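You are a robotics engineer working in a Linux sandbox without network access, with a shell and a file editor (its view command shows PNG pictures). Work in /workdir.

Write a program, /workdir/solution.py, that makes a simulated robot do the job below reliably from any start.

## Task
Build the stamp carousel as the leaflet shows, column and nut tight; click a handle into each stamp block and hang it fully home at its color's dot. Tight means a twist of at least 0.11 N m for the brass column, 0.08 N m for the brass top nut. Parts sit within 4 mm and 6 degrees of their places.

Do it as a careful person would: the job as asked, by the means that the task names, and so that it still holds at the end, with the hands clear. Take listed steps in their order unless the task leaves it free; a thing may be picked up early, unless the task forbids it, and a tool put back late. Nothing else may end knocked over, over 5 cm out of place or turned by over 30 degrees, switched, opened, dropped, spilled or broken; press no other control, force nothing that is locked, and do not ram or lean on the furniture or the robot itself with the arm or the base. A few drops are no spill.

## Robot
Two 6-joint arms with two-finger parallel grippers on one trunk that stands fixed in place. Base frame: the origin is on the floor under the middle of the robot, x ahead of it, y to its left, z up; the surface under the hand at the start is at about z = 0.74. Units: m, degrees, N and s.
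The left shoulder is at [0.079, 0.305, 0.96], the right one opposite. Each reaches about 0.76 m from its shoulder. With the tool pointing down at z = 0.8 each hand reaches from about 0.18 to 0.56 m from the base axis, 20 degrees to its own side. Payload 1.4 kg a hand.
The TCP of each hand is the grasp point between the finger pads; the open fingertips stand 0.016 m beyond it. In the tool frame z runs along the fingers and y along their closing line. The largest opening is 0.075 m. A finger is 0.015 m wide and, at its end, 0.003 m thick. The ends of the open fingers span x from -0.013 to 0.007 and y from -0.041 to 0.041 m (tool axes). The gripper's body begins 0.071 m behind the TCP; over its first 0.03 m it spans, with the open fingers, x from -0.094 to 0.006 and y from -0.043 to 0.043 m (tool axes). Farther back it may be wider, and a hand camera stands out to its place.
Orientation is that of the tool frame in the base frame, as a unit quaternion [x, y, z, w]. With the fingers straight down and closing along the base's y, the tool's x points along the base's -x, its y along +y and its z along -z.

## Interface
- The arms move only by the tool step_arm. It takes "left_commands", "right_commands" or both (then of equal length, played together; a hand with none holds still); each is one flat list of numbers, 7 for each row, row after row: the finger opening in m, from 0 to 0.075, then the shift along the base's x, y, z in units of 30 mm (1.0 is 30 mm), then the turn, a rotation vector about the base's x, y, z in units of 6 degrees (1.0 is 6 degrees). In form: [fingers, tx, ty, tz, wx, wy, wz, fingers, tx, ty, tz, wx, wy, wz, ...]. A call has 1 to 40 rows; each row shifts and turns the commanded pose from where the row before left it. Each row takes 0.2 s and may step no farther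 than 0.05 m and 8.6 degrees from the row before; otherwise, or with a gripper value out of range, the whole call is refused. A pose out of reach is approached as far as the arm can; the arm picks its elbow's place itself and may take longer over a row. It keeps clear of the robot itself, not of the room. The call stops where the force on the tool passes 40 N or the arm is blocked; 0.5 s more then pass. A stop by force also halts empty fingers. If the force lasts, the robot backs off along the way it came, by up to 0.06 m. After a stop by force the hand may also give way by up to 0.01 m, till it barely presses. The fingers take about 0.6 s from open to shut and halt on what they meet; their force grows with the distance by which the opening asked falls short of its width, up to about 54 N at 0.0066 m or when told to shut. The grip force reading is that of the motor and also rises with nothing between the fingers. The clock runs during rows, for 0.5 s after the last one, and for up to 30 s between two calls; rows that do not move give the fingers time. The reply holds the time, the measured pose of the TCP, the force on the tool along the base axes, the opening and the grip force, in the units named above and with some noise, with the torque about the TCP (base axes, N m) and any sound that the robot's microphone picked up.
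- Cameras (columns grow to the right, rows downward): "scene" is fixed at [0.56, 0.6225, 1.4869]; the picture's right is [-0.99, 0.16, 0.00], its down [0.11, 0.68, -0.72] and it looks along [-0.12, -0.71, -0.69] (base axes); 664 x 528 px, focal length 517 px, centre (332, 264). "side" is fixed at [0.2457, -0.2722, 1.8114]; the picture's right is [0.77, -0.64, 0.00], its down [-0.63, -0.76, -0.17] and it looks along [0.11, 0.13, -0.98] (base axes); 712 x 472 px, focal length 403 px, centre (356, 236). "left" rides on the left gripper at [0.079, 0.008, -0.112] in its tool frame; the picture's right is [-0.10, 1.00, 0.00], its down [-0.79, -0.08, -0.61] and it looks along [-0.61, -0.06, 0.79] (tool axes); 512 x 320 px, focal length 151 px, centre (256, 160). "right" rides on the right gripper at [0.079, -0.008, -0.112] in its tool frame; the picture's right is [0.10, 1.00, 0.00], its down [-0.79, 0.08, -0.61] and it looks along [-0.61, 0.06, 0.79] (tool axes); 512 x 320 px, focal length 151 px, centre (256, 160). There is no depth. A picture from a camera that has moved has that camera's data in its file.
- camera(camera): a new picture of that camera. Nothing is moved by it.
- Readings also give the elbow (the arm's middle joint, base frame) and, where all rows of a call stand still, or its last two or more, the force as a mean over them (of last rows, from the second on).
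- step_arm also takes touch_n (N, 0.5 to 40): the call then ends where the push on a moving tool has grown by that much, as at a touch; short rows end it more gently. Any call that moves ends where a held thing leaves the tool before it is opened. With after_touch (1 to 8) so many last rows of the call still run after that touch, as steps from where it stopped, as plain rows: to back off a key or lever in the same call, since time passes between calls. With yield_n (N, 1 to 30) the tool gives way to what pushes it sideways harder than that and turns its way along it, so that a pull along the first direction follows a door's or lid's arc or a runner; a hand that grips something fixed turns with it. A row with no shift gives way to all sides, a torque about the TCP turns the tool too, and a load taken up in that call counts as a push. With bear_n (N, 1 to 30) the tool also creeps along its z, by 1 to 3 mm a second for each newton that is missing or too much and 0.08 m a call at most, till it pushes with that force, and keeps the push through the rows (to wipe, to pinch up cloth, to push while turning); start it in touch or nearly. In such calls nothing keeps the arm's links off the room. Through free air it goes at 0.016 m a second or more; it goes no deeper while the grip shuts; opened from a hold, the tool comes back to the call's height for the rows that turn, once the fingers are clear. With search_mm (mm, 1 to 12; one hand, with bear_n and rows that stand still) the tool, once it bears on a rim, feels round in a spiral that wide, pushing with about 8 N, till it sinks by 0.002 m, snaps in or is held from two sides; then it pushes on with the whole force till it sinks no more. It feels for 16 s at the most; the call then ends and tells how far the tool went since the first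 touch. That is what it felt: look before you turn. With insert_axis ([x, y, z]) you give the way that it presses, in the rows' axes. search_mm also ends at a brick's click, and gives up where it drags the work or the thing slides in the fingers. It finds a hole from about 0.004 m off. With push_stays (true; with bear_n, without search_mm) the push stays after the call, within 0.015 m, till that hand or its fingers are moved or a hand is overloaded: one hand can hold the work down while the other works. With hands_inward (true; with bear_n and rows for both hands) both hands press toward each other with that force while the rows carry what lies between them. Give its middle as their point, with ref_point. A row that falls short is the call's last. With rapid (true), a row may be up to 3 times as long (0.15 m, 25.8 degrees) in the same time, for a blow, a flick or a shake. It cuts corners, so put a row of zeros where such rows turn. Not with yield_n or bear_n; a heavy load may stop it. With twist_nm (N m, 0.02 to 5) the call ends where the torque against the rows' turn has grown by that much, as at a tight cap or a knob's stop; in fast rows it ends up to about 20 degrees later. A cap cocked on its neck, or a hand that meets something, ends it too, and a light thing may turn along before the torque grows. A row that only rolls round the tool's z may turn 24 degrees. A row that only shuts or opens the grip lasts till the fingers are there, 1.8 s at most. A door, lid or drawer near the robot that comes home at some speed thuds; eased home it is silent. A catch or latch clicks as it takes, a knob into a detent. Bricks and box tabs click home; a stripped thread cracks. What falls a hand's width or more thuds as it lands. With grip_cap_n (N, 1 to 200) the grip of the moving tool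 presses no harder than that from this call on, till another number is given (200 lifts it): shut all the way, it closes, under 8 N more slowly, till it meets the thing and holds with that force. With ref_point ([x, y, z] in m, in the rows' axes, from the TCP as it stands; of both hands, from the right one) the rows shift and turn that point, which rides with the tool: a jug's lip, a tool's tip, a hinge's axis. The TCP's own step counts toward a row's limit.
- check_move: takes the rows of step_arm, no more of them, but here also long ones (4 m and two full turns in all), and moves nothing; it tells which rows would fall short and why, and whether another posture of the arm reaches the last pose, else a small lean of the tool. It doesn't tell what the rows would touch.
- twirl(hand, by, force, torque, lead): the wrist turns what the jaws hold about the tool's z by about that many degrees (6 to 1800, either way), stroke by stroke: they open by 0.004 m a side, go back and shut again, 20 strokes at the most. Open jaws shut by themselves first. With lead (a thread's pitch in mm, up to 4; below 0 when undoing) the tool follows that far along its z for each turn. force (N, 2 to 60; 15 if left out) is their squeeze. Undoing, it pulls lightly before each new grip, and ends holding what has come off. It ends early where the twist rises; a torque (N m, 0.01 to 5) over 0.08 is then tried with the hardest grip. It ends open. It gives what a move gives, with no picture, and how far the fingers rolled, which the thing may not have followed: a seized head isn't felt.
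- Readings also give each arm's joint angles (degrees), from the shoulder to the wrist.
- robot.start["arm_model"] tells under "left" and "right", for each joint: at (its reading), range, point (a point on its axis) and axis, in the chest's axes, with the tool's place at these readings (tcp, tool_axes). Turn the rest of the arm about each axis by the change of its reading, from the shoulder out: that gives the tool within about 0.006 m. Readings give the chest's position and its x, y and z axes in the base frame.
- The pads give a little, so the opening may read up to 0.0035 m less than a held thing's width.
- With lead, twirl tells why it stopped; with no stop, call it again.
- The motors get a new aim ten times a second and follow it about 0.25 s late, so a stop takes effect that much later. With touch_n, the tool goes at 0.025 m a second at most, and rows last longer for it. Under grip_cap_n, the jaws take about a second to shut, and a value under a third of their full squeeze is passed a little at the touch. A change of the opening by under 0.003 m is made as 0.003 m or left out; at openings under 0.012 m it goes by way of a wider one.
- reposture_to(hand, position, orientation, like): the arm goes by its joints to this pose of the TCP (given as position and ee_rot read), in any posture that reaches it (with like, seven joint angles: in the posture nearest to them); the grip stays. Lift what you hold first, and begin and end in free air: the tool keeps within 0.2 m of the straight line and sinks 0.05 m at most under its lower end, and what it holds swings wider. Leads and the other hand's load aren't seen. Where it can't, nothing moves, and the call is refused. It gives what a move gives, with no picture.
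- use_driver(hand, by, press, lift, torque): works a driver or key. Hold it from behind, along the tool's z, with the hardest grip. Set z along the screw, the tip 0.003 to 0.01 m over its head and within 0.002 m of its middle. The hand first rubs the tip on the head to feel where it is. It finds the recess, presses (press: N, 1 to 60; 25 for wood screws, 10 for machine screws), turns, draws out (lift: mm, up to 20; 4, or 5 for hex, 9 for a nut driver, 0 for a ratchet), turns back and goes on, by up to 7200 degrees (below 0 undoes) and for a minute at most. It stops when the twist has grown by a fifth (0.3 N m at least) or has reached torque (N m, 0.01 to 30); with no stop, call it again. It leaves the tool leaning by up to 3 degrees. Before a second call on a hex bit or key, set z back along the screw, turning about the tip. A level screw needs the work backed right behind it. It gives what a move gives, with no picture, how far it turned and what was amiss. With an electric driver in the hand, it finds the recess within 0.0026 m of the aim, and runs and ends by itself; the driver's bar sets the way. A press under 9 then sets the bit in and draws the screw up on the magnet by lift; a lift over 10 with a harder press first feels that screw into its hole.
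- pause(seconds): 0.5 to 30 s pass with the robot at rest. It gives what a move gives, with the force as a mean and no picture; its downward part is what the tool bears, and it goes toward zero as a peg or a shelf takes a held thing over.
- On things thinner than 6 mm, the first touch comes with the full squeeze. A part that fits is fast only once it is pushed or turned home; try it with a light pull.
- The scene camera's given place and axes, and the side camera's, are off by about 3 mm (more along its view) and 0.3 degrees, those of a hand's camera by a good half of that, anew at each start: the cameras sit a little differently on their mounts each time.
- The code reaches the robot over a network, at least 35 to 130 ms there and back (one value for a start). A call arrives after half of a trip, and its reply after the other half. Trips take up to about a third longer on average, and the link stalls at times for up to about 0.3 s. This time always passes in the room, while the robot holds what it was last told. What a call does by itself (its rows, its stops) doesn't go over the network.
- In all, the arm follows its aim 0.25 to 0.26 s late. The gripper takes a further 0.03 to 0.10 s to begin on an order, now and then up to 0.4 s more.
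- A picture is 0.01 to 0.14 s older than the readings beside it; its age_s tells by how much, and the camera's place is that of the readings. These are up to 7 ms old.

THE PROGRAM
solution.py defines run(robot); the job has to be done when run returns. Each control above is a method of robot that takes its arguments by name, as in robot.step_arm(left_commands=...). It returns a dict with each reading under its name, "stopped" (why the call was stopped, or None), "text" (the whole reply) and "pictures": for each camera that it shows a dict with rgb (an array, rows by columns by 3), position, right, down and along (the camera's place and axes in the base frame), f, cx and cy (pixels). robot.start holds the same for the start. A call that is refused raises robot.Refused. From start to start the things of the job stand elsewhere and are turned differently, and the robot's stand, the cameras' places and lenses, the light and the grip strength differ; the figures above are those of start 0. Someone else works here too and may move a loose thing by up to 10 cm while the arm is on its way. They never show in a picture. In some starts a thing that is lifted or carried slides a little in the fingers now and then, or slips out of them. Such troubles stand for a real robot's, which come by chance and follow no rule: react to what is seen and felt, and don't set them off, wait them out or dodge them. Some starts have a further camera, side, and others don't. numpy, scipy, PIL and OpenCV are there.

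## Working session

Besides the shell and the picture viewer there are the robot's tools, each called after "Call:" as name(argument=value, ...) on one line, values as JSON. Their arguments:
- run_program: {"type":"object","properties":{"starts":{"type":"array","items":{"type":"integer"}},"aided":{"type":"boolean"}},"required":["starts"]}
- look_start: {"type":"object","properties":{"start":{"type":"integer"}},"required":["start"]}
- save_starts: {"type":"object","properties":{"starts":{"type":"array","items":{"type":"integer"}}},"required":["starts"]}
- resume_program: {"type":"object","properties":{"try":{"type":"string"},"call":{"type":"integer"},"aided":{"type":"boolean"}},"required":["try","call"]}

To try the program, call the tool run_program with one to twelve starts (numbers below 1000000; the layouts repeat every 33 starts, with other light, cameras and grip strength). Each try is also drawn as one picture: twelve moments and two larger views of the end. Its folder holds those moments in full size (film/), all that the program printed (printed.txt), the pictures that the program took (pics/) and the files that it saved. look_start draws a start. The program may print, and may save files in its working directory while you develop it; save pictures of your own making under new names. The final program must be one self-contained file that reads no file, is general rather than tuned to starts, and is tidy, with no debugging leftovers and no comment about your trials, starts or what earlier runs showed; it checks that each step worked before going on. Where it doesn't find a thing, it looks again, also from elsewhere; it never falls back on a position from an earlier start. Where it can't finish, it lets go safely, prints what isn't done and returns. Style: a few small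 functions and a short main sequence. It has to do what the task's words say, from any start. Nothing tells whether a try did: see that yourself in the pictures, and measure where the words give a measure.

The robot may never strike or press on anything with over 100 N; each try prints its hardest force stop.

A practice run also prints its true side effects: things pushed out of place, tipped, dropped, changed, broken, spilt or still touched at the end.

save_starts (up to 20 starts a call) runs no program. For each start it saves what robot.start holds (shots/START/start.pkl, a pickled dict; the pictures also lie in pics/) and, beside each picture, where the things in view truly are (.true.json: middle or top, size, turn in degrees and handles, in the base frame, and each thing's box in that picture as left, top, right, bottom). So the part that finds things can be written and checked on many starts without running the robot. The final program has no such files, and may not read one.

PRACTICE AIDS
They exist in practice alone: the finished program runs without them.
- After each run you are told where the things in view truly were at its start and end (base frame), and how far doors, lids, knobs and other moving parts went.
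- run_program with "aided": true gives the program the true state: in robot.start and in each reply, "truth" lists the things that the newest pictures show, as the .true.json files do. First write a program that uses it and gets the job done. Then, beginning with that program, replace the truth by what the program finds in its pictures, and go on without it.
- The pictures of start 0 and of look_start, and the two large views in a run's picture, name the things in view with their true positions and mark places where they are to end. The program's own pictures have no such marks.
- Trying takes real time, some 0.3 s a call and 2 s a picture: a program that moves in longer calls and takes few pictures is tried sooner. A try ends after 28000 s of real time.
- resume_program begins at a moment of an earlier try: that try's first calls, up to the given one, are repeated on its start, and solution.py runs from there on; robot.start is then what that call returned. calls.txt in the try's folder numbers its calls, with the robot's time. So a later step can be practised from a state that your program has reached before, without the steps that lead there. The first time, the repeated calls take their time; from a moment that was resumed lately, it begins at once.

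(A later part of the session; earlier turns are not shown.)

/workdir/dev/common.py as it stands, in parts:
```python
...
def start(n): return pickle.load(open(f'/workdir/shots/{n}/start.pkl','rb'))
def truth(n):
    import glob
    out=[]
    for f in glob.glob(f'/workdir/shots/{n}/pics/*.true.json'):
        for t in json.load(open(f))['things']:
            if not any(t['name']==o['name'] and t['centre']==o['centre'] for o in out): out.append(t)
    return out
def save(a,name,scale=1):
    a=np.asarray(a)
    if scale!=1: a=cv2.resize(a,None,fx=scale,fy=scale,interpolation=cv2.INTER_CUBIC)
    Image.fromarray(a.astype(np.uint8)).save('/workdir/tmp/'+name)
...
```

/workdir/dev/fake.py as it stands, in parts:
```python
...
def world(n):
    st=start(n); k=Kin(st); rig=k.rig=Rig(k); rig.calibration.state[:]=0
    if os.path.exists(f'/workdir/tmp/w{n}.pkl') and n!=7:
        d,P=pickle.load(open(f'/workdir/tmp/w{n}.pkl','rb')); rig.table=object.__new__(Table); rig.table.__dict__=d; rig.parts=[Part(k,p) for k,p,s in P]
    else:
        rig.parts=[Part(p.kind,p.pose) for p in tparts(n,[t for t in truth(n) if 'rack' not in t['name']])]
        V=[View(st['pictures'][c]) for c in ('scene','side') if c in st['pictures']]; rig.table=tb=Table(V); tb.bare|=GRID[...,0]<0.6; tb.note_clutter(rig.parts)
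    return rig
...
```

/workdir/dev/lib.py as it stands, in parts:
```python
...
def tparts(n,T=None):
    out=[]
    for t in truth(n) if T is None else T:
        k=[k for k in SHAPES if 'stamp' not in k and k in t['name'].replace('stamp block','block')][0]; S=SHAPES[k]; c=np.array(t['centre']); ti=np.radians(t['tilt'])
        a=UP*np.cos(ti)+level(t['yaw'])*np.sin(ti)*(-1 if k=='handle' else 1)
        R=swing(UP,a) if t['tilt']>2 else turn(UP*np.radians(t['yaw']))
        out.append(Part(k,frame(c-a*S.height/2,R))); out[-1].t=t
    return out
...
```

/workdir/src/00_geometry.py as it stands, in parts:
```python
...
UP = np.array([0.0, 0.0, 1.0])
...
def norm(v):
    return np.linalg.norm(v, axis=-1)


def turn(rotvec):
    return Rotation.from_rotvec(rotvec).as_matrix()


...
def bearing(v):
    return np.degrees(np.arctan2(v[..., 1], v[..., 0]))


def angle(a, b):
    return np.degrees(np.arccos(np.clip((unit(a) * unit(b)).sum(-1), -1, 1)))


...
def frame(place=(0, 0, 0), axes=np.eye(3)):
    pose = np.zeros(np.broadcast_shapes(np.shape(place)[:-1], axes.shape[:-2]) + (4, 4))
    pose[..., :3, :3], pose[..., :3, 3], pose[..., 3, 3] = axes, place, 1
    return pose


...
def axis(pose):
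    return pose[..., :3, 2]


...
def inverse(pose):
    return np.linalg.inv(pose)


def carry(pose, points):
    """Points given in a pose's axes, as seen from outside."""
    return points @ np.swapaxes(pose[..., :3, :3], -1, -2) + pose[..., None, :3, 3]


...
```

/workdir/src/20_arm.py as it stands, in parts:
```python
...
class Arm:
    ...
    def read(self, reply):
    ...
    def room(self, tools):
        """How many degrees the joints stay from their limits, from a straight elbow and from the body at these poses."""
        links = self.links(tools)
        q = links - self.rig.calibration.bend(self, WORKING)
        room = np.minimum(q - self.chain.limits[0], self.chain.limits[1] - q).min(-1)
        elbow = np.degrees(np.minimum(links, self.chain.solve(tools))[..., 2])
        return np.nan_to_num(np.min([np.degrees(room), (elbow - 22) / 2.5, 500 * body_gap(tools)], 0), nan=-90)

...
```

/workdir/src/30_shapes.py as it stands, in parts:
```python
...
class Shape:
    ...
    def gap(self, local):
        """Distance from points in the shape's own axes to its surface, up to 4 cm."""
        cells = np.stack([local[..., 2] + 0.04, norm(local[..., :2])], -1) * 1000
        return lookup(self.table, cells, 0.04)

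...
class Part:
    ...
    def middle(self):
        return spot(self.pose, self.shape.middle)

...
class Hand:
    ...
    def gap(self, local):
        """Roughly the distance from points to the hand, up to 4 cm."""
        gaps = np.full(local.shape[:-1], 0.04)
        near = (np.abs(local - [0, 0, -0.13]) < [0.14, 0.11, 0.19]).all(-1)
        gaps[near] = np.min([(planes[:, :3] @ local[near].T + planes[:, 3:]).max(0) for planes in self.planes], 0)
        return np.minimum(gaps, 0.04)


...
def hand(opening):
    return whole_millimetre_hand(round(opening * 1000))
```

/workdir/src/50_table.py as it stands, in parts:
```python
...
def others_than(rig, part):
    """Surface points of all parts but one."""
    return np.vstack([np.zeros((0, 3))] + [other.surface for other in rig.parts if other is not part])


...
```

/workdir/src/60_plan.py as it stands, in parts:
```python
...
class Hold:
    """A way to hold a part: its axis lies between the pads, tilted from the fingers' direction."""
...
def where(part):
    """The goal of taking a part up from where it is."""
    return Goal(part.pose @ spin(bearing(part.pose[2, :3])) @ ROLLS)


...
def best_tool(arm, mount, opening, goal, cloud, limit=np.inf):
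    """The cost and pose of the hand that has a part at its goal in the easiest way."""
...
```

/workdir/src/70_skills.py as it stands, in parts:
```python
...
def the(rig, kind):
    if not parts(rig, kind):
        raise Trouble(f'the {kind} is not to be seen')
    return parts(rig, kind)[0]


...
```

```bash
cd /workdir; cat dev/ds1.py; grep -H "meas handle.*in hand" runs/031_start*/notes.txt | awk '{for(i=1;i<=NF;i++) if($i=="tilt"){split($(i+1),a,"/"); d=a[1]-a[2]; if(d<0)d=-d; if(d>=5) print}}' | cut -c10-200
```

```text
"""dataset of close hand views at measures of handles, stamps and blocks"""
from lib import *
import re
for run in sys.argv[1:]:
    want={}
    L=open(f'/workdir/runs/{run}/notes.txt').read().split('\n'); sv=False
    for l in L:
        if ' survey' in l: sv=True
        if any(w in l for w in (' pick',' seat',' put','=====')): sv=False
        m=re.match(r' *#(\d+) meas (handle|\w+ stamp|\w+ block|nut|column) sc (\S+)',l)
        if m and not sv: want.setdefault(int(m[1]),[]).append((m[2],float(m[3]),l))
    d,n,last=pickle.loads(zlib.decompress(open(f'/workdir/runs/{run}/cp_0.pkl','rb').read()))
    class R:
        Refused=Exception
        def camera(s,camera): return s.next
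    r=R(); r.start=last; r.n=n; r.last=last; r.truth=None
    rig,_=unflatten(d,{},r); out=[]; recent=[]
    for j,(nm,k,x) in enumerate(readlog(run)):
        if j<=n: continue
        if nm=='camera':
            r.next=x; c=k['camera']
            if c=='scene': continue
            v=getattr(rig,c).look()
            recent.append(dict(rgb=x['pictures'][c]['rgb'],eye=v.eye,axes=v.axes,f=v.f,centre=v.centre,hand=c,truth=x['truth'],tools=[(a.pose(),a.width) for a in rig.arms],call=j))
            for kind,sc,l in want.get(j,[]): out.append((kind,sc,l,list(recent)))
        else:
            r.last=x; recent=[]
            for a in rig.arms: a.read(x)
    pickle.dump(out,open(f'/workdir/tmp/ds_{run}.pkl','wb')); print(run,len(out),flush=True)
start11/notes.txt:  #586 meas handle sc 0.26 d[0.9 -2.3 0.1] r1.8 in hand [-1.4 -1.0 5.3] a[-1.   -0.01  0.03] true-[-1.5 -2.1 2.1] tilt 64.7/59 
start11/notes.txt:  #839 meas handle sc 0.25 d[1.2 -5.1 4.9] r4.9 in hand [-0.3 0.3 5.6] a[-1.   -0.   -0.08] true-[-3.0 0.5 1.3] tilt 41.1/47 
start11/notes.txt:  #846 meas handle sc 0.32 d[0.3 0.9 -0.3] r0.7 in hand [-0.7 0.0 6.0] a[-1.   -0.   -0.07] true-[-2.8 1.3 1.1] tilt 41.8/47 
start11/notes.txt:  #858 meas handle sc 0.55 d[-3.3 0.4 -0.4] r0.7 in hand [0.1 -1.3 8.8] a[-0.01  0.01 -1.  ] true-[-2.5 1.5 6.2] tilt 0.9/7 
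start13/notes.txt:  #708 meas handle sc 0.19 d[0.0 0.0 0.0] r0.0 in hand [-4.7 0.0 11.7] a[-1.    0.   -0.01] true-[-6.9 -13.7 -14.6] tilt 100.6/179 FAILED
start13/notes.txt:  #712 meas handle sc 0.43 d[0.1 -1.3 -1.6] r0.5 in hand [-2.8 0.2 12.0] a[-1.    0.   -0.01] true-[8.0 -5.3 -18.5] tilt 56.3/124 
start13/notes.txt:  #715 meas handle sc 0.43 d[0.4 -0.3 -0.4] r1.1 in hand [-2.3 0.0 11.7] a[-1.    0.    0.01] true-[8.1 -4.7 -19.0] tilt 57.2/124 
start13/notes.txt:  #726 meas handle sc 0.63 d[-0.4 -1.2 -0.6] r0.4 in hand [-3.6 -1.2 5.8] a[ 0.01  0.   -1.  ] true-[16.9 -1.6 -14.1] tilt 0.9/78 
start13/notes.txt:  #754 meas handle sc 0.65 d[0.5 -0.6 -0.2] r1.5 in hand [-3.8 -2.0 6.0] a[-0.02  0.01 -1.  ] true-[14.2 7.7 -14.6] tilt 1.2/78 
start13/notes.txt:  #782 meas handle sc 0.64 d[0.3 -0.1 -0.4] r2.4 in hand [-4.0 -1.9 6.5] a[-0.06  0.01 -1.  ] true-[12.5 -10.6 -14.8] tilt 2.2/77 
start13/notes.txt:  #811 meas handle sc 0.66 d[0.2 0.7 0.0] r1.0 in hand [-4.8 -1.7 6.5] a[-0.08  0.01 -1.  ] true-[9.0 16.4 -14.5] tilt 1.0/74 
start13/notes.txt:  #840 meas handle sc 0.62 d[0.6 0.1 -0.8] r0.9 in hand [-4.9 -1.2 7.3] a[-0.1   0.01 -1.  ] true-[6.6 -17.3 -14.8] tilt 0.6/73 
start15/notes.txt:  #833 meas handle sc 0.10 d[0.0 0.0 0.0] r0.0 in hand [-4.2 0.0 9.3] a[-0.87  0.    0.49] true-[-4.0 -1.3 1.5] tilt 95.5/87 FAILED
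start15/notes.txt:  #837 meas handle sc 0.31 d[-0.3 -0.5 -1.1] r0.6 in hand [-2.8 0.1 9.5] a[-0.87 -0.    0.49] true-[-2.9 -4.5 -2.1] tilt 50.9/44 
start15/notes.txt:  #840 meas handle sc 0.22 d[0.2 0.9 -0.6] r0.4 in hand [-2.7 0.1 10.4] a[-0.87 -0.    0.49] true-[-2.6 -3.9 -2.6] tilt 51.4/44 
start15/notes.txt:  #851 meas handle sc 0.58 d[2.3 -1.1 -0.5] r0.2 in hand [-4.6 -1.5 4.7] a[-0. -0. -1.] true-[-1.1 -0.0 -4.5] tilt 0.2/8 
start7/notes.txt:  #669 meas handle sc 0.55 d[0.4 1.4 0.6] r0.1 in hand [-7.0 1.1 12.7] a[ 0.97  0.   -0.25] true-[-0.1 0.1 -3.2] tilt 78.6/89 
start7/notes.txt:  #673 meas handle sc 0.61 d[-0.3 -1.2 1.2] r0.6 in hand [-6.5 0.5 11.5] a[ 0.96  0.   -0.26] true-[-2.5 0.7 -0.6] tilt 53.3/63 
start7/notes.txt:  #676 meas handle sc 0.58 d[-0.1 0.7 -1.0] r1.2 in hand [-6.8 0.6 12.1] a[ 0.97  0.   -0.24] true-[-2.5 1.1 -1.3] tilt 54.4/63 
start8/notes.txt:  #895 meas handle sc 0.57 d[2.1 -7.7 0.9] r1.8 in hand [-3.9 -7.1 15.1] a[ 1.   -0.02 -0.04] true-[0.8 -6.0 -1.8] tilt 80.6/87 
start8/notes.txt:  #899 meas handle sc 0.69 d[-1.7 -1.4 1.4] r1.4 in hand [-3.4 -8.5 13.9] a[ 1.   -0.02 -0.07] true-[-4.6 0.1 -1.2] tilt 54.5/67 
start8/notes.txt:  #902 meas handle sc 0.56 d[-0.1 -0.2 0.5] r0.2 in hand [-3.2 -8.6 13.5] a[ 1.   -0.02 -0.07] true-[-5.2 0.3 -0.9] tilt 54.2/66 
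start8/notes.txt:  #915 meas handle sc 0.37 d[-1.0 -0.4 0.1] r0.4 in hand [-2.7 -1.1 2.5] a[-0.02  0.   -1.  ] true-[-3.5 4.2 0.9] tilt 0.5/12 
start8/notes.txt:  #1043 meas handle sc 0.21 d[0.5 0.1 -0.5] r0.2 in hand [-3.1 -0.9 3.0] a[-0.02 -0.   -1.  ] true-[-3.7 3.2 0.9] tilt 0.8/12 
start8/notes.txt:  #1173 meas handle sc 0.49 d[-0.3 -0.2 -0.1] r0.8 in hand [-3.3 -1.2 3.1] a[-0. -0. -1.] true-[-1.9 4.6 0.7] tilt 1.2/12 
start8/notes.txt:  #1305 meas handle sc 0.26 d[0.0 0.0 0.0] r0.0 in hand [-3.3 -1.2 3.1] a[-0. -0. -1.] true-[-3.8 1.7 1.3] tilt 0.6/12 FAILED
start8/notes.txt:  #1427 meas handle sc 0.52 d[0.0 0.0 0.0] r0.0 in hand [-3.3 -1.2 3.1] a[-0. -0. -1.] true-[-0.0 5.3 1.1] tilt 1.2/12 FAILED
start8/notes.txt:  #1552 meas handle sc 0.36 d[0.0 0.0 0.0] r0.0 in hand [-3.3 -1.2 3.1] a[-0. -0. -1.] true-[-2.7 -0.2 0.9] tilt 0.9/13 FAILED
```

```bash
cd /workdir; cat dev/fake.py; cat dev/allfake.sh; cat tmp/s7_*.txt
```

```text
"""kinematic stand-in: python dev/fake.py N...  (planner + control flow only)"""
exec(open("/workdir/dev/lib.py").read())
import builtins
VERB=os.environ.get('V')
def note(*a):
    if VERB: print(*a)
def show(*a): pass
def mm(v): return str(np.round(np.array(v)*1000,1))
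def holdstr(h): return 's%.0f t%d o%.0f c%.1f' % (h.height * 1000, h.tilt, h.opening * 1000, h.cost)
SLACK=SLACK*1e-3; STIFFNESS=STIFFNESS*1e3
class Kin:
    Refused=KeyError
    def __init__(s,start): s.start=start; s.state={k:v for k,v in start.items() if k!='pictures'}; s.t=0; s.n=0; s.strokes=0; s.worst=(1,'')
    def step_arm(s,**k):
        s.n+=1; stopped=None
        for arm in s.rig.arms:
            if arm.name+'_commands' not in k: continue
            rows=np.reshape(k[arm.name+'_commands'],(-1,7)); T=arm.chain.pose(arm.q); s.t+=0.2*len(rows)+0.6
            for r in rows:
                T=nudged(T,np.r_[r[1:4]*.03,np.radians(r[4:]*6)]); q=arm.chain.solve(T)
                if np.isnan(q).any() or (q<arm.chain.limits[0]).any() or (q>arm.chain.limits[1]).any(): print('   OUT OF RANGE',arm.name,s.step,np.degrees(q).round(0)); break
            if 'twist_nm' in k: s.strokes+=1
            s.state[arm.name+'_ft_torque']=[0,0,0.4*(s.strokes>=8)]
            j=np.zeros(7); j[JOINTS]=np.degrees(q); n=arm.name
            s.state.update({n+'_joint angles':j,n+'_position':spot(T),n+'_ee_rot':Rotation.from_matrix(T[:3,:3]).as_quat(),n+'_grip_width':rows[-1,0] if rows[-1,0]>0 else s.w})
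        return dict(s.state,stopped=stopped,text='heard: snap')
def look(arm):
    class V: eye=carry(arm.pose(),np.array([[.079,0,-.112]]))[0]
    return V
Arm.look=look; Rig.scene=lambda s:None
def measured(rig,part,views,least=0): return True
def survey(rig): park(rig)
look_everywhere=survey
def check_hanging(rig,stamp,colour,views): stamp.pose=frame(slot(the(rig,'wheel'),colour,HOME)); stamp.built=stamp.sure=True
_close=close
def close(arm,w,f=200): arm.rig.robot.w=w; _close(arm,w)
def peck(arm,tool,carrying,above): arm.line(frame(-UP*0.008*(above<0.01))@tool); arm.rig.robot.strokes=0; arm.rig.robot.t+=12
_route=route
def route(rig,part,goal):
    t=time.process_time(); r=_route(rig,part,goal); note('    route',part.kind,part.middle.round(2),'%.1f'%r[0],' | '.join(a.name[0].upper()+' '+holdstr(h) for a,h in r[1]),'%.1fs'%(time.process_time()-t)); COST[id(r[1])]=r[0]; return r
COST={}; _take=take
def take(part,steps):
    OUT.append(part.kind.split()[0][:3]+('S' if 'stamp' in part.kind else '')+':'+''.join(a.name[0].upper() for a,h in steps)+'%.0f'%COST[id(steps)]); return _take(part,steps)
def world(n):
    st=start(n); k=Kin(st); rig=k.rig=Rig(k); rig.calibration.state[:]=0
    if os.path.exists(f'/workdir/tmp/w{n}.pkl') and n!=7:
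        d,P=pickle.load(open(f'/workdir/tmp/w{n}.pkl','rb')); rig.table=object.__new__(Table); rig.table.__dict__=d; rig.parts=[Part(k,p) for k,p,s in P]
    else:
        rig.parts=[Part(p.kind,p.pose) for p in tparts(n,[t for t in truth(n) if 'rack' not in t['name']])]
        V=[View(st['pictures'][c]) for c in ('scene','side') if c in st['pictures']]; rig.table=tb=Table(V); tb.bare|=GRID[...,0]<0.6; tb.note_clutter(rig.parts)
    return rig
for n in map(int,sys.argv[1:]):
    rig=world(n); OUT=[]; t=time.process_time()
    for name,step in steps():
        rig.robot.step=name; note(name)
        try: step(rig)
        except Trouble as e:
            OUT.append(f'**{name}: {e}**')
            if 'stamp' not in name and 'handle' not in name: break
            for a in rig.arms:
                if a.load: a.load.pass_to(None)
    print(n,rig.builder and rig.builder.name[0],np.round(rig.site,2)[:2],'t%.0f'%rig.robot.t,'cpu%.0f'%(time.process_time()-t),*OUT,flush=True)
#!/bin/bash
cd /workdir; for n in "$@"; do echo $n; done | xargs -P2 -I{} sh -c 'timeout 900 python dev/fake.py {} > tmp/fk/{}.txt 2>&1'
029_start1 22 6 / 6 0.63 0.61 0.68 0.69 0.58 0.65 31s
029_start1 311 6 / 6 0.62 0.57 0.61 0.54 0.59 0.65 13s
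029_start1 427 6 / 6 0.65 0.61 0.65 0.60 0.53 0.68 12s
029_start1 538 6 / 6 0.65 0.57 0.62 0.56 0.55 0.61 9s
029_start2 22 6 / 6 0.66 0.65 0.55 0.63 0.58 0.60 23s
029_start2 63 6 / 6 0.69 0.60 0.62 0.66 0.60 0.63 9s
029_start2 663 2 / 2 0.60 0.70 6s
029_start2 686 2 / 2 0.61 0.66 6s
030_start10 22 6 / 6 0.56 0.50 0.60 0.54 0.47 0.62 39s
030_start10 446 4 / 4 0.53 0.62 0.63 0.64 7s
030_start10 756 0 / 0 0s
030_start10 813 1 / 1 0.59 3s
```

```bash
cd /workdir; cat > dev/w2.py <<'E'
import sys; sys.argv=sys.argv[:1]
exec(open('/workdir/dev/fake.py').read())
for n in range(33):
    T=truth(n); out=[]
    for p in tparts(n,[t for t in T if 'rack' not in t['name']]):
        d=[p.middle-np.array([0.079,s*0.305,0]) for s in (1,-1)]; i=int(norm(d[1][:2])<norm(d[0][:2])); r=norm(d[i][:2])
        if r>0.6: out.append('%s(%.2f %.2f) r%.3f%s'%(p.kind,*p.middle[:2],r,' rel%.0f'%((bearing(axis(p.pose))-bearing(d[i])+180)%360-180) if p.kind in('column','handle') else ''))
    print(n,os.path.exists(f'/workdir/tmp/w{n}.pkl'),*out)
E
python dev/w2.py
```

```text
0 False
1 False
2 True red block(0.69 0.22) r0.616 yellow block(0.65 -0.04) r0.633
3 False wheel(0.60 -0.61) r0.604 red block(0.62 0.01) r0.610 yellow block(0.66 -0.10) r0.613 purple block(0.67 0.18) r0.607 column(0.70 -0.20) r0.627 rel-142
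4 True
5 False
6 False wheel(0.73 -0.41) r0.665 red block(0.66 0.04) r0.637
7 True
8 False
9 False
10 True
11 False red block(0.66 0.06) r0.633
12 True red block(0.74 0.17) r0.672 purple block(0.74 0.24) r0.665
13 False wheel(0.69 -0.22) r0.620
14 False wheel(0.69 -0.52) r0.644
15 True wheel(0.71 -0.34) r0.634 red block(0.68 0.13) r0.628
16 False column(0.64 -0.06) r0.616 rel-168
17 False
18 False
19 True purple block(0.69 0.22) r0.613
20 False
21 True wheel(0.62 -0.59) r0.610 purple block(0.68 0.23) r0.602 column(0.69 -0.03) r0.668 rel-71
22 False column(0.63 -0.03) r0.622 rel-94
23 True purple block(0.76 0.30) r0.682
24 False
25 False
26 False
27 True wheel(0.69 -0.43) r0.620 nut(0.65 -0.11) r0.601
28 False
29 True wheel(0.73 -0.49) r0.677 red block(0.69 0.12) r0.634 yellow block(0.69 -0.00) r0.685
30 False
31 True
32 False wheel(0.73 -0.48) r0.674 purple block(0.70 0.26) r0.627 column(0.68 -0.14) r0.627 rel87
```

Call:
save_starts(starts=[54,87,120,56,89,62,95,34,49])

```text
shots/54: start.pkl, pics/000_scene.true.json, pics/000_right.true.json, pics/000_left.true.json, pics/000_side.true.json
shots/87: start.pkl, pics/000_scene.true.json, pics/000_right.true.json, pics/000_left.true.json, pics/000_side.true.json
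shots/120: start.pkl, pics/000_scene.true.json, pics/000_right.true.json, pics/000_left.true.json, pics/000_side.true.json
shots/56: start.pkl, pics/000_scene.true.json, pics/000_right.true.json, pics/000_left.true.json, pics/000_side.true.json
shots/89: start.pkl, pics/000_scene.true.json, pics/000_right.true.json, pics/000_left.true.json, pics/000_side.true.json
shots/62: start.pkl, pics/000_scene.true.json, pics/000_right.true.json, pics/000_left.true.json, pics/000_side.true.json
shots/95: start.pkl, pics/000_scene.true.json, pics/000_right.true.json, pics/000_left.true.json, pics/000_side.true.json
shots/34: start.pkl, pics/000_scene.true.json, pics/000_right.true.json, pics/000_left.true.json, pics/000_side.true.json
shots/49: start.pkl, pics/000_scene.true.json, pics/000_right.true.json, pics/000_left.true.json, pics/000_side.true.json
```

```bash
cd /workdir; cat tmp/fk/{1,16,21,22,32,3}.txt | cut -c1-300; cat dev/map.py | head -30; cat dev/common.py
```

```text
1 r [ 0.32 -0.52] t75 cpu11 han:R5 foo:R5 col:R2 col:30 **screw the column on: no hand can take the column where it belongs**
16 l [0.38 0.16] t28 cpu4 foo:L7 col:30 **screw the column on: no hand can take the column where it belongs**
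21 r [ 0.41 -0.12] t27 cpu4 foo:R6 col:30 **screw the column on: no hand can take the column where it belongs**
22 l [0.41 0.16] t1216 cpu81 blu:L2 foo:R8 col:RL14 whe:R7 nut:R1 nut:L1 han:RL2 oraS:L3 red:L3 han:R1 redS:L3 han:RL3 purS:L4 han:RL3 bluS:L3 gre:L2 han:R2 han:RL3 greS:L3 han:RL5 yelS:L4
32 l [0.43 0.14] t1252 cpu88 blu:L2 foo:R8 col:RL15 whe:R9 whe:L3 nut:R3 nut:L2 han:RL2 oraS:L4 red:L6 han:R1 redS:L3 pur:L6 han:R1 purS:L3 han:RL2 bluS:L3 gre:R4 han:RL3 greS:L3 yel:L5 han:RL5 yelS:L4
3 r [ 0.41 -0.12] t1261 cpu93 foo:R5 col:R12 col:LR3 whe:R6 whe:R3 nut:R2 han:RL3 oraS:L4 red:L6 han:R1 redS:R3 pur:L6 han:RL3 purS:R3 han:RL3 bluS:R3 gre:L4 han:RL4 greS:R3 yel:R6 han:R11 han:RL2 yelS:R4
import sys; ns=list(map(int,sys.argv[1:])); sys.argv=sys.argv[:1]
exec(open('/workdir/dev/fake.py').read())
ims=[]
for n in ns:
    rig=world(n); tb=rig.table; S=2
    im=np.uint8(np.dstack([(tb.clutter<0)*200,tb.top*50+tb.bare*30,(tb.rack_gap(GRID)<0)*160])); im=cv2.resize(im,None,fx=S,fy=S,interpolation=cv2.INTER_NEAREST)
    for p in rig.parts:
        for c in np.int32((p.surface[:,:2]-GRID[0,0,:2])/CELL*S+S/2): im[c[0],c[1]]=255
    for a in rig.arms: cv2.circle(im,tuple(np.int32((a.chain.root[:2]-GRID[0,0,:2])/CELL*S)[::-1].tolist()),int(0.5/CELL*S),(0,200,200))
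    ims.append(label(np.ascontiguousarray(im[300::-1,780:70:-1]),str(n)))
save(tile(ims,2),'d1.png')
import pickle, json, numpy as np, cv2
from PIL import Image
def start(n): return pickle.load(open(f'/workdir/shots/{n}/start.pkl','rb'))
def truth(n):
    import glob
    out=[]
    for f in glob.glob(f'/workdir/shots/{n}/pics/*.true.json'):
        for t in json.load(open(f))['things']:
            if not any(t['name']==o['name'] and t['centre']==o['centre'] for o in out): out.append(t)
    return out
def save(a,name,scale=1):
    a=np.asarray(a)
    if scale!=1: a=cv2.resize(a,None,fx=scale,fy=scale,interpolation=cv2.INTER_CUBIC)
    Image.fromarray(a.astype(np.uint8)).save('/workdir/tmp/'+name)
def tile(ims,cols):
    h=max(i.shape[0] for i in ims); w=max(i.shape[1] for i in ims)
    rows=(len(ims)+cols-1)//cols
    out=np.zeros((rows*h,cols*w,3),np.uint8)
    for k,i in enumerate(ims):
        r,c=divmod(k,cols); out[r*h:r*h+i.shape[0],c*w:c*w+i.shape[1]]=i
    return out
def project(pic,P):
    d=np.asarray(P,float)-pic['position']
    z=d@pic['along']
    return np.stack([pic['cx']+pic['f']*(d@pic['right'])/z,pic['cy']+pic['f']*(d@pic['down'])/z],-1)
def ortho(pic,z,x0,x1,y0,y1,res):
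    xs=np.arange(x1,x0,-res); ys=np.arange(y1,y0,-res)
    X,Y=np.meshgrid(xs,ys,indexing='ij')
    uv=project(pic,np.stack([X,Y,np.full_like(X,z)],-1)).astype(np.float32)
    return cv2.remap(pic['rgb'],uv[...,0]-0.5,uv[...,1]-0.5,cv2.INTER_CUBIC)
def load(run):
    import glob
    return pickle.load(open(glob.glob(f'/workdir/runs/{run}*/log.pkl')[0],'rb'))
def pics(log,cam):
    out=[]; last=None
    for n,k,r in log:
        if 'left_position' in r: last=r
        if cam in r.get('pictures',{}): out.append((r['pictures'][cam],last,k,r))
    return out
def recam(pic,P,half,n=400,up=(0,0,1),interp=cv2.INTER_CUBIC):
    """virtual camera looking straight at P; half = half width in m at P"""
    P=np.asarray(P,float); a=P-pic['position']; a/=np.linalg.norm(a)
    r=np.cross(a,up); r/=np.linalg.norm(r); d=np.cross(a,r)
    s=(np.arange(n)+.5)/n*2*half-half
    Q=P+s[None,:,None]*r+s[:,None,None]*d
    uv=project(pic,Q).astype(np.float32)
    return cv2.remap(pic['rgb'],uv[...,0]-0.5,uv[...,1]-0.5,interp)
def ray(pic,u,v):
    d=pic['along']+(u-pic['cx'])/pic['f']*pic['right']+(v-pic['cy'])/pic['f']*pic['down']
    return d/np.linalg.norm(d)
def onz(pic,u,v,z):
    d=ray(pic,u,v); return pic['position']+d*(z-pic['position'][2])/d[2]
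def gam(im,g=0.7): return (255*(im/255.)**g).astype(np.uint8)
```

```bash
cd /workdir; cat > dev/w3.py <<'E'
from common import *
for grp in ((21,54,87,120),(23,56,89),(29,62,95),(1,34),(16,49)):
    for n in grp:
        T=truth(n); print(n,*['%s %s y%d'%(k,np.round(t['centre'],3),t['yaw']) for k in ('column','wheel','purple') for t in T if k in t['name']][:3], start(n)['chest position'])
E
python dev/w3.py; V=1 python dev/fake.py 1 16 2>&1 | cut -c1-170 | head -60
```

```text
21 column [ 0.698 -0.038  0.754] y-46 wheel [ 0.617 -0.593  0.751] y-60 purple [0.677 0.234 0.75 ] y-104 [-0.0, 0.0002, 0.9601]
54 column [ 0.698 -0.038  0.754] y-46 wheel [ 0.617 -0.593  0.751] y-60 purple [0.677 0.234 0.75 ] y-104 [-0.0, 0.0, 0.96]
87 column [ 0.698 -0.038  0.754] y-46 wheel [ 0.617 -0.593  0.751] y-60 purple [0.677 0.234 0.75 ] y-104 [0.0, 0.0001, 0.96]
120 column [ 0.698 -0.038  0.754] y-46 wheel [ 0.617 -0.593  0.751] y-60 purple [0.677 0.234 0.75 ] y-104 [-0.0, -0.0, 0.9601]
23 column [ 0.619 -0.235  0.754] y-114 wheel [ 0.576 -0.456  0.751] y-11 purple [0.761 0.298 0.75 ] y-155 [-0.0001, -0.0001, 0.96]
56 column [ 0.619 -0.235  0.754] y-114 wheel [ 0.576 -0.456  0.751] y-11 purple [0.761 0.298 0.75 ] y-155 [-0.0001, 0.0, 0.9601]
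89 column [ 0.619 -0.235  0.754] y-114 wheel [ 0.576 -0.456  0.751] y-11 purple [0.761 0.298 0.75 ] y-155 [0.0001, 0.0, 0.9601]
29 column [ 0.643 -0.164  0.754] y91 wheel [ 0.729 -0.494  0.751] y38 purple [0.567 0.274 0.75 ] y129 [-0.0001, 0.0001, 0.9599]
62 column [ 0.643 -0.164  0.754] y91 wheel [ 0.729 -0.494  0.751] y38 purple [0.567 0.274 0.75 ] y129 [-0.0001, -0.0, 0.9602]
95 column [ 0.643 -0.164  0.754] y91 wheel [ 0.729 -0.494  0.751] y38 purple [0.567 0.274 0.75 ] y129 [0.0001, -0.0, 0.9599]
1 column [ 0.494 -0.258  0.754] y135 wheel [ 0.581 -0.45   0.751] y-176 purple [0.631 0.157 0.75 ] y-13 [0.0002, -0.0001, 0.9601]
34 column [ 0.494 -0.258  0.754] y135 wheel [ 0.581 -0.45   0.751] y-176 purple [0.631 0.157 0.75 ] y-13 [0.0, -0.0001, 0.96]
16 column [ 0.631 -0.07   0.754] y-145 wheel [ 0.58  -0.346  0.751] y-2 purple [0.572 0.252 0.75 ] y170 [-0.0001, 0.0001, 0.96]
49 column [ 0.631 -0.07   0.754] y-145 wheel [ 0.58  -0.346  0.751] y-2 purple [0.572 0.252 0.75 ] y170 [-0.0001, 0.0, 0.9599]
look over the table
stand the foot in a free place
    route handle [ 0.4  -0.52  0.75] 5.4 R s11 t105 o32 c4.0 7.8s
    route foot [ 0.45 -0.1   0.75] 4.7 R s26 t0 o27 c4.7 0.2s
screw the column on
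    route column [ 0.51 -0.27  0.75] 30.0  0.9s
    route column [ 0.51 -0.27  0.75] 19.3 R s101 t53 o28 c1.9 2.9s
    route column [ 0.67 -0.28  0.78] 30.0  0.1s
    route column [ 0.51 -0.27  0.75] 8.0 R s67 t-60 o37 c5.4 2.7s
    route column [ 0.67 -0.28  0.75] 30.0  0.1s
    route column [ 0.51 -0.27  0.75] 2.2 R s37 t-90 o38 c1.4 0.8s
    route column [ 0.46 -0.58  0.75] 30.0  0.1s
    route column [ 0.46 -0.58  0.75] 30.0  0.1s
1 r [ 0.32 -0.52] t75 cpu19 han:R5 foo:R5 col:R2 col:30 **screw the column on: no hand can take the column where it belongs**
look over the table
stand the foot in a free place
    route foot [ 0.35 -0.15  0.75] 6.9 L s26 t20 o27 c6.2 0.2s
screw the column on
    route column [ 0.64 -0.06  0.75] 30.0  0.8s
    route column [ 0.64 -0.06  0.75] 30.0  2.4s
    route column [ 0.64 -0.06  0.75] 30.0  2.2s
    route column [ 0.64 -0.06  0.75] 30.0  2.7s
16 l [0.38 0.16] t28 cpu10 foo:L7 col:30 **screw the column on: no hand can take the column where it belongs**
```

```bash
cd /workdir; python dev/map.py 1 16 21 22 && python - <<'E'
import sys; sys.path.insert(0,'/workdir/dev')
from common import *
a=np.array(Image.open('/workdir/tmp/d1.png')); ims=[cv2.resize(start(n)['pictures']['scene']['rgb'][100:450,40:640],(710,414)) for n in (1,16)]
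save(np.vstack([a,np.hstack(ims)[:,:a.shape[1]]]),'d2.png')
E
```

```text
(no output)
```

View /workdir/tmp/d2.png

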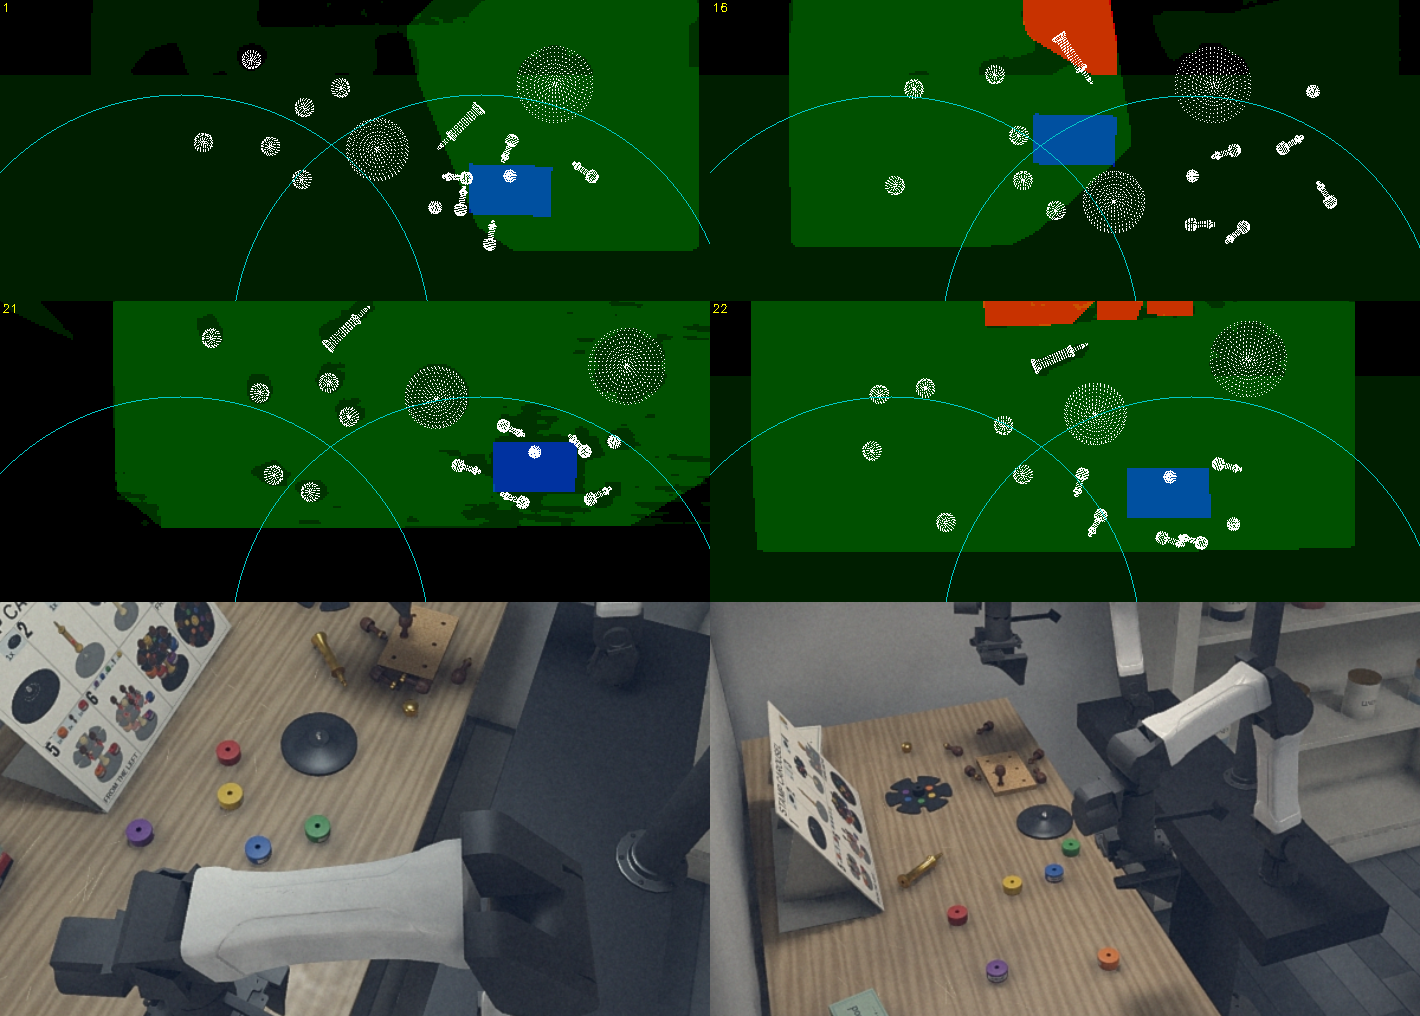

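```bash
cd /workdir; cat > dev/w4.py <<'E'
import sys; sys.argv=sys.argv[:1]
exec(open('/workdir/dev/fake.py').read())
rig=world(21); col=the(rig,'column'); print(col.pose)
cloud=others_than(rig,col); res=[]
for arm,st,tilt,x,z,skew in product(rig.arms,((13,27,18),(30,44,17.6)),(45,40,37,-135,-140,-143),(-.001,-.004),(.011,.014),(0,15,-15,30,-30,45,-45)):
    h=Hold(st,tilt,np.array([x,0,z]),0.01 if skew==0 else 0.03)
    m=h.mount@frame(UP*h.height,turn(np.radians([skew,0,0])))@frame(-UP*h.height)
    g=col.shape.gap(carry(inverse(m),hand(h.opening).surface)).min()
    g2=hand(h.width+0.002).gap(carry(h.mount,col.shape.surface)).min()
    c,t=best_tool(arm,m,h.opening,where(col),cloud)
    if t is not None: res.append((c+h.cost,arm.name,st,tilt,x,z,skew,'gap %.1f %.1f'%(g*1e3,g2*1e3),'lean %.0f room %.1f'%(angle(axis(t),-UP),arm.room(t)), 'hc %.1f'%h.cost))
for r in sorted(res)[:25]: print('%.1f'%r[0],*r[1:])
E
python dev/w4.py; cat tmp/s7_*.txt | grep -v "^029"
```

```text
[[-0.018  0.718  0.696  0.657]
 [ 0.018  0.696 -0.717  0.006]
 [-1.    -0.    -0.026  0.755]
 [ 0.     0.     0.     1.   ]]
030_start11 22 6 / 6 0.66 0.63 0.64 0.67 0.57 0.67 21s
030_start11 113 6 / 6 0.67 0.62 0.58 0.66 0.54 0.65 11s
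030_start11 419 6 / 6 0.69 0.49 0.64 0.68 0.60 0.70 20s
030_start11 641 4 / 4 0.71 0.59 0.58 0.63 8s
030_start6 22 6 / 6 0.68 0.63 0.66 0.55 0.64 0.62 30s
031_start0 22 6 / 6 **nut [(np.float64(0.6203391622126978), array([ 0.388, -0.506,  0.752]))] [0.39, -0.495, 0.752]** 0.66 0.59 0.59 0.58 0.59 0.60 27s
031_start0 327 6 / 6 0.53 0.60 0.59 0.56 0.58 0.53 8s
031_start13 22 6 / 6 0.59 0.65 0.65 0.55 0.66 0.62 28s
031_start13 221 6 / 6 0.56 0.64 0.67 0.64 0.62 0.64 13s
031_start13 264 6 / 6 0.55 0.60 0.66 0.62 0.66 0.59 13s
031_start13 699 3 / 3 **180/88 d24 0.49** 0.63 0.63 18s
031_start21 22 6 / 6 0.62 0.63 0.64 0.57 0.47 0.54 50s
031_start21 66 6 / 6 0.62 0.59 0.56 0.63 0.47 0.54 28s
030_start10 22 6 / 6 0.56 0.50 0.60 0.54 0.47 0.62 39s
030_start10 446 4 / 4 0.53 0.62 0.63 0.64 7s
030_start10 756 0 / 0 0s
030_start10 813 1 / 1 0.59 3s
030_start3 22 6 / 6 0.50 0.44 0.55 0.57 0.49 0.67 33s
030_start3 599 3 / 3 0.46 0.42 0.55 20s
030_start3 745 2 / 2 0.68 0.63 5s
030_start3 797 2 / 2 0.59 0.63 4s
030_start9 22 6 / 6 0.52 0.51 0.56 0.56 0.54 0.58 17s
030_start9 61 6 / 6 0.56 0.53 0.53 0.58 0.60 0.61 8s
030_start9 233 6 / 6 0.55 0.55 0.51 0.48 0.53 0.57 19s
030_start9 569 4 / 4 0.51 0.55 0.64 0.54 6s
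031_start12 22 6 / 6 0.67 0.38 0.61 0.65 0.56 0.57 33s
031_start15 22 6 / 6 **column [(np.float64(0.34809736554930876), array([ 0.337, -0.333,  0.753]))] [0.338, -0.332, 0.753]** 0.70 0.64 0.64 0.69 0.73 0.64 24s
031_start15 92 6 / 6 0.67 0.69 0.67 0.65 0.71 0.64 10s
031_start15 122 6 / 6 0.70 0.64 0.65 0.67 0.71 0.62 10s
031_start15 297 6 / 6 0.67 0.62 0.62 0.68 0.70 0.66 11s
031_start31 22 5 / 6 0.63 0.59 0.69 0.70 0.70 **MISSING 0 [ 0.5  -0.3   0.77]** 43s
031_start31 424 5 / 6 0.65 0.64 0.63 0.67 0.70 **MISSING 0 [ 0.5  -0.3   0.77]** 29s
031_start31 862 2 / 2 0.68 **0/35 d18 0.33** 22s
031_start5 22 6 / 6 0.63 0.56 0.63 0.50 0.47 0.58 50s
```

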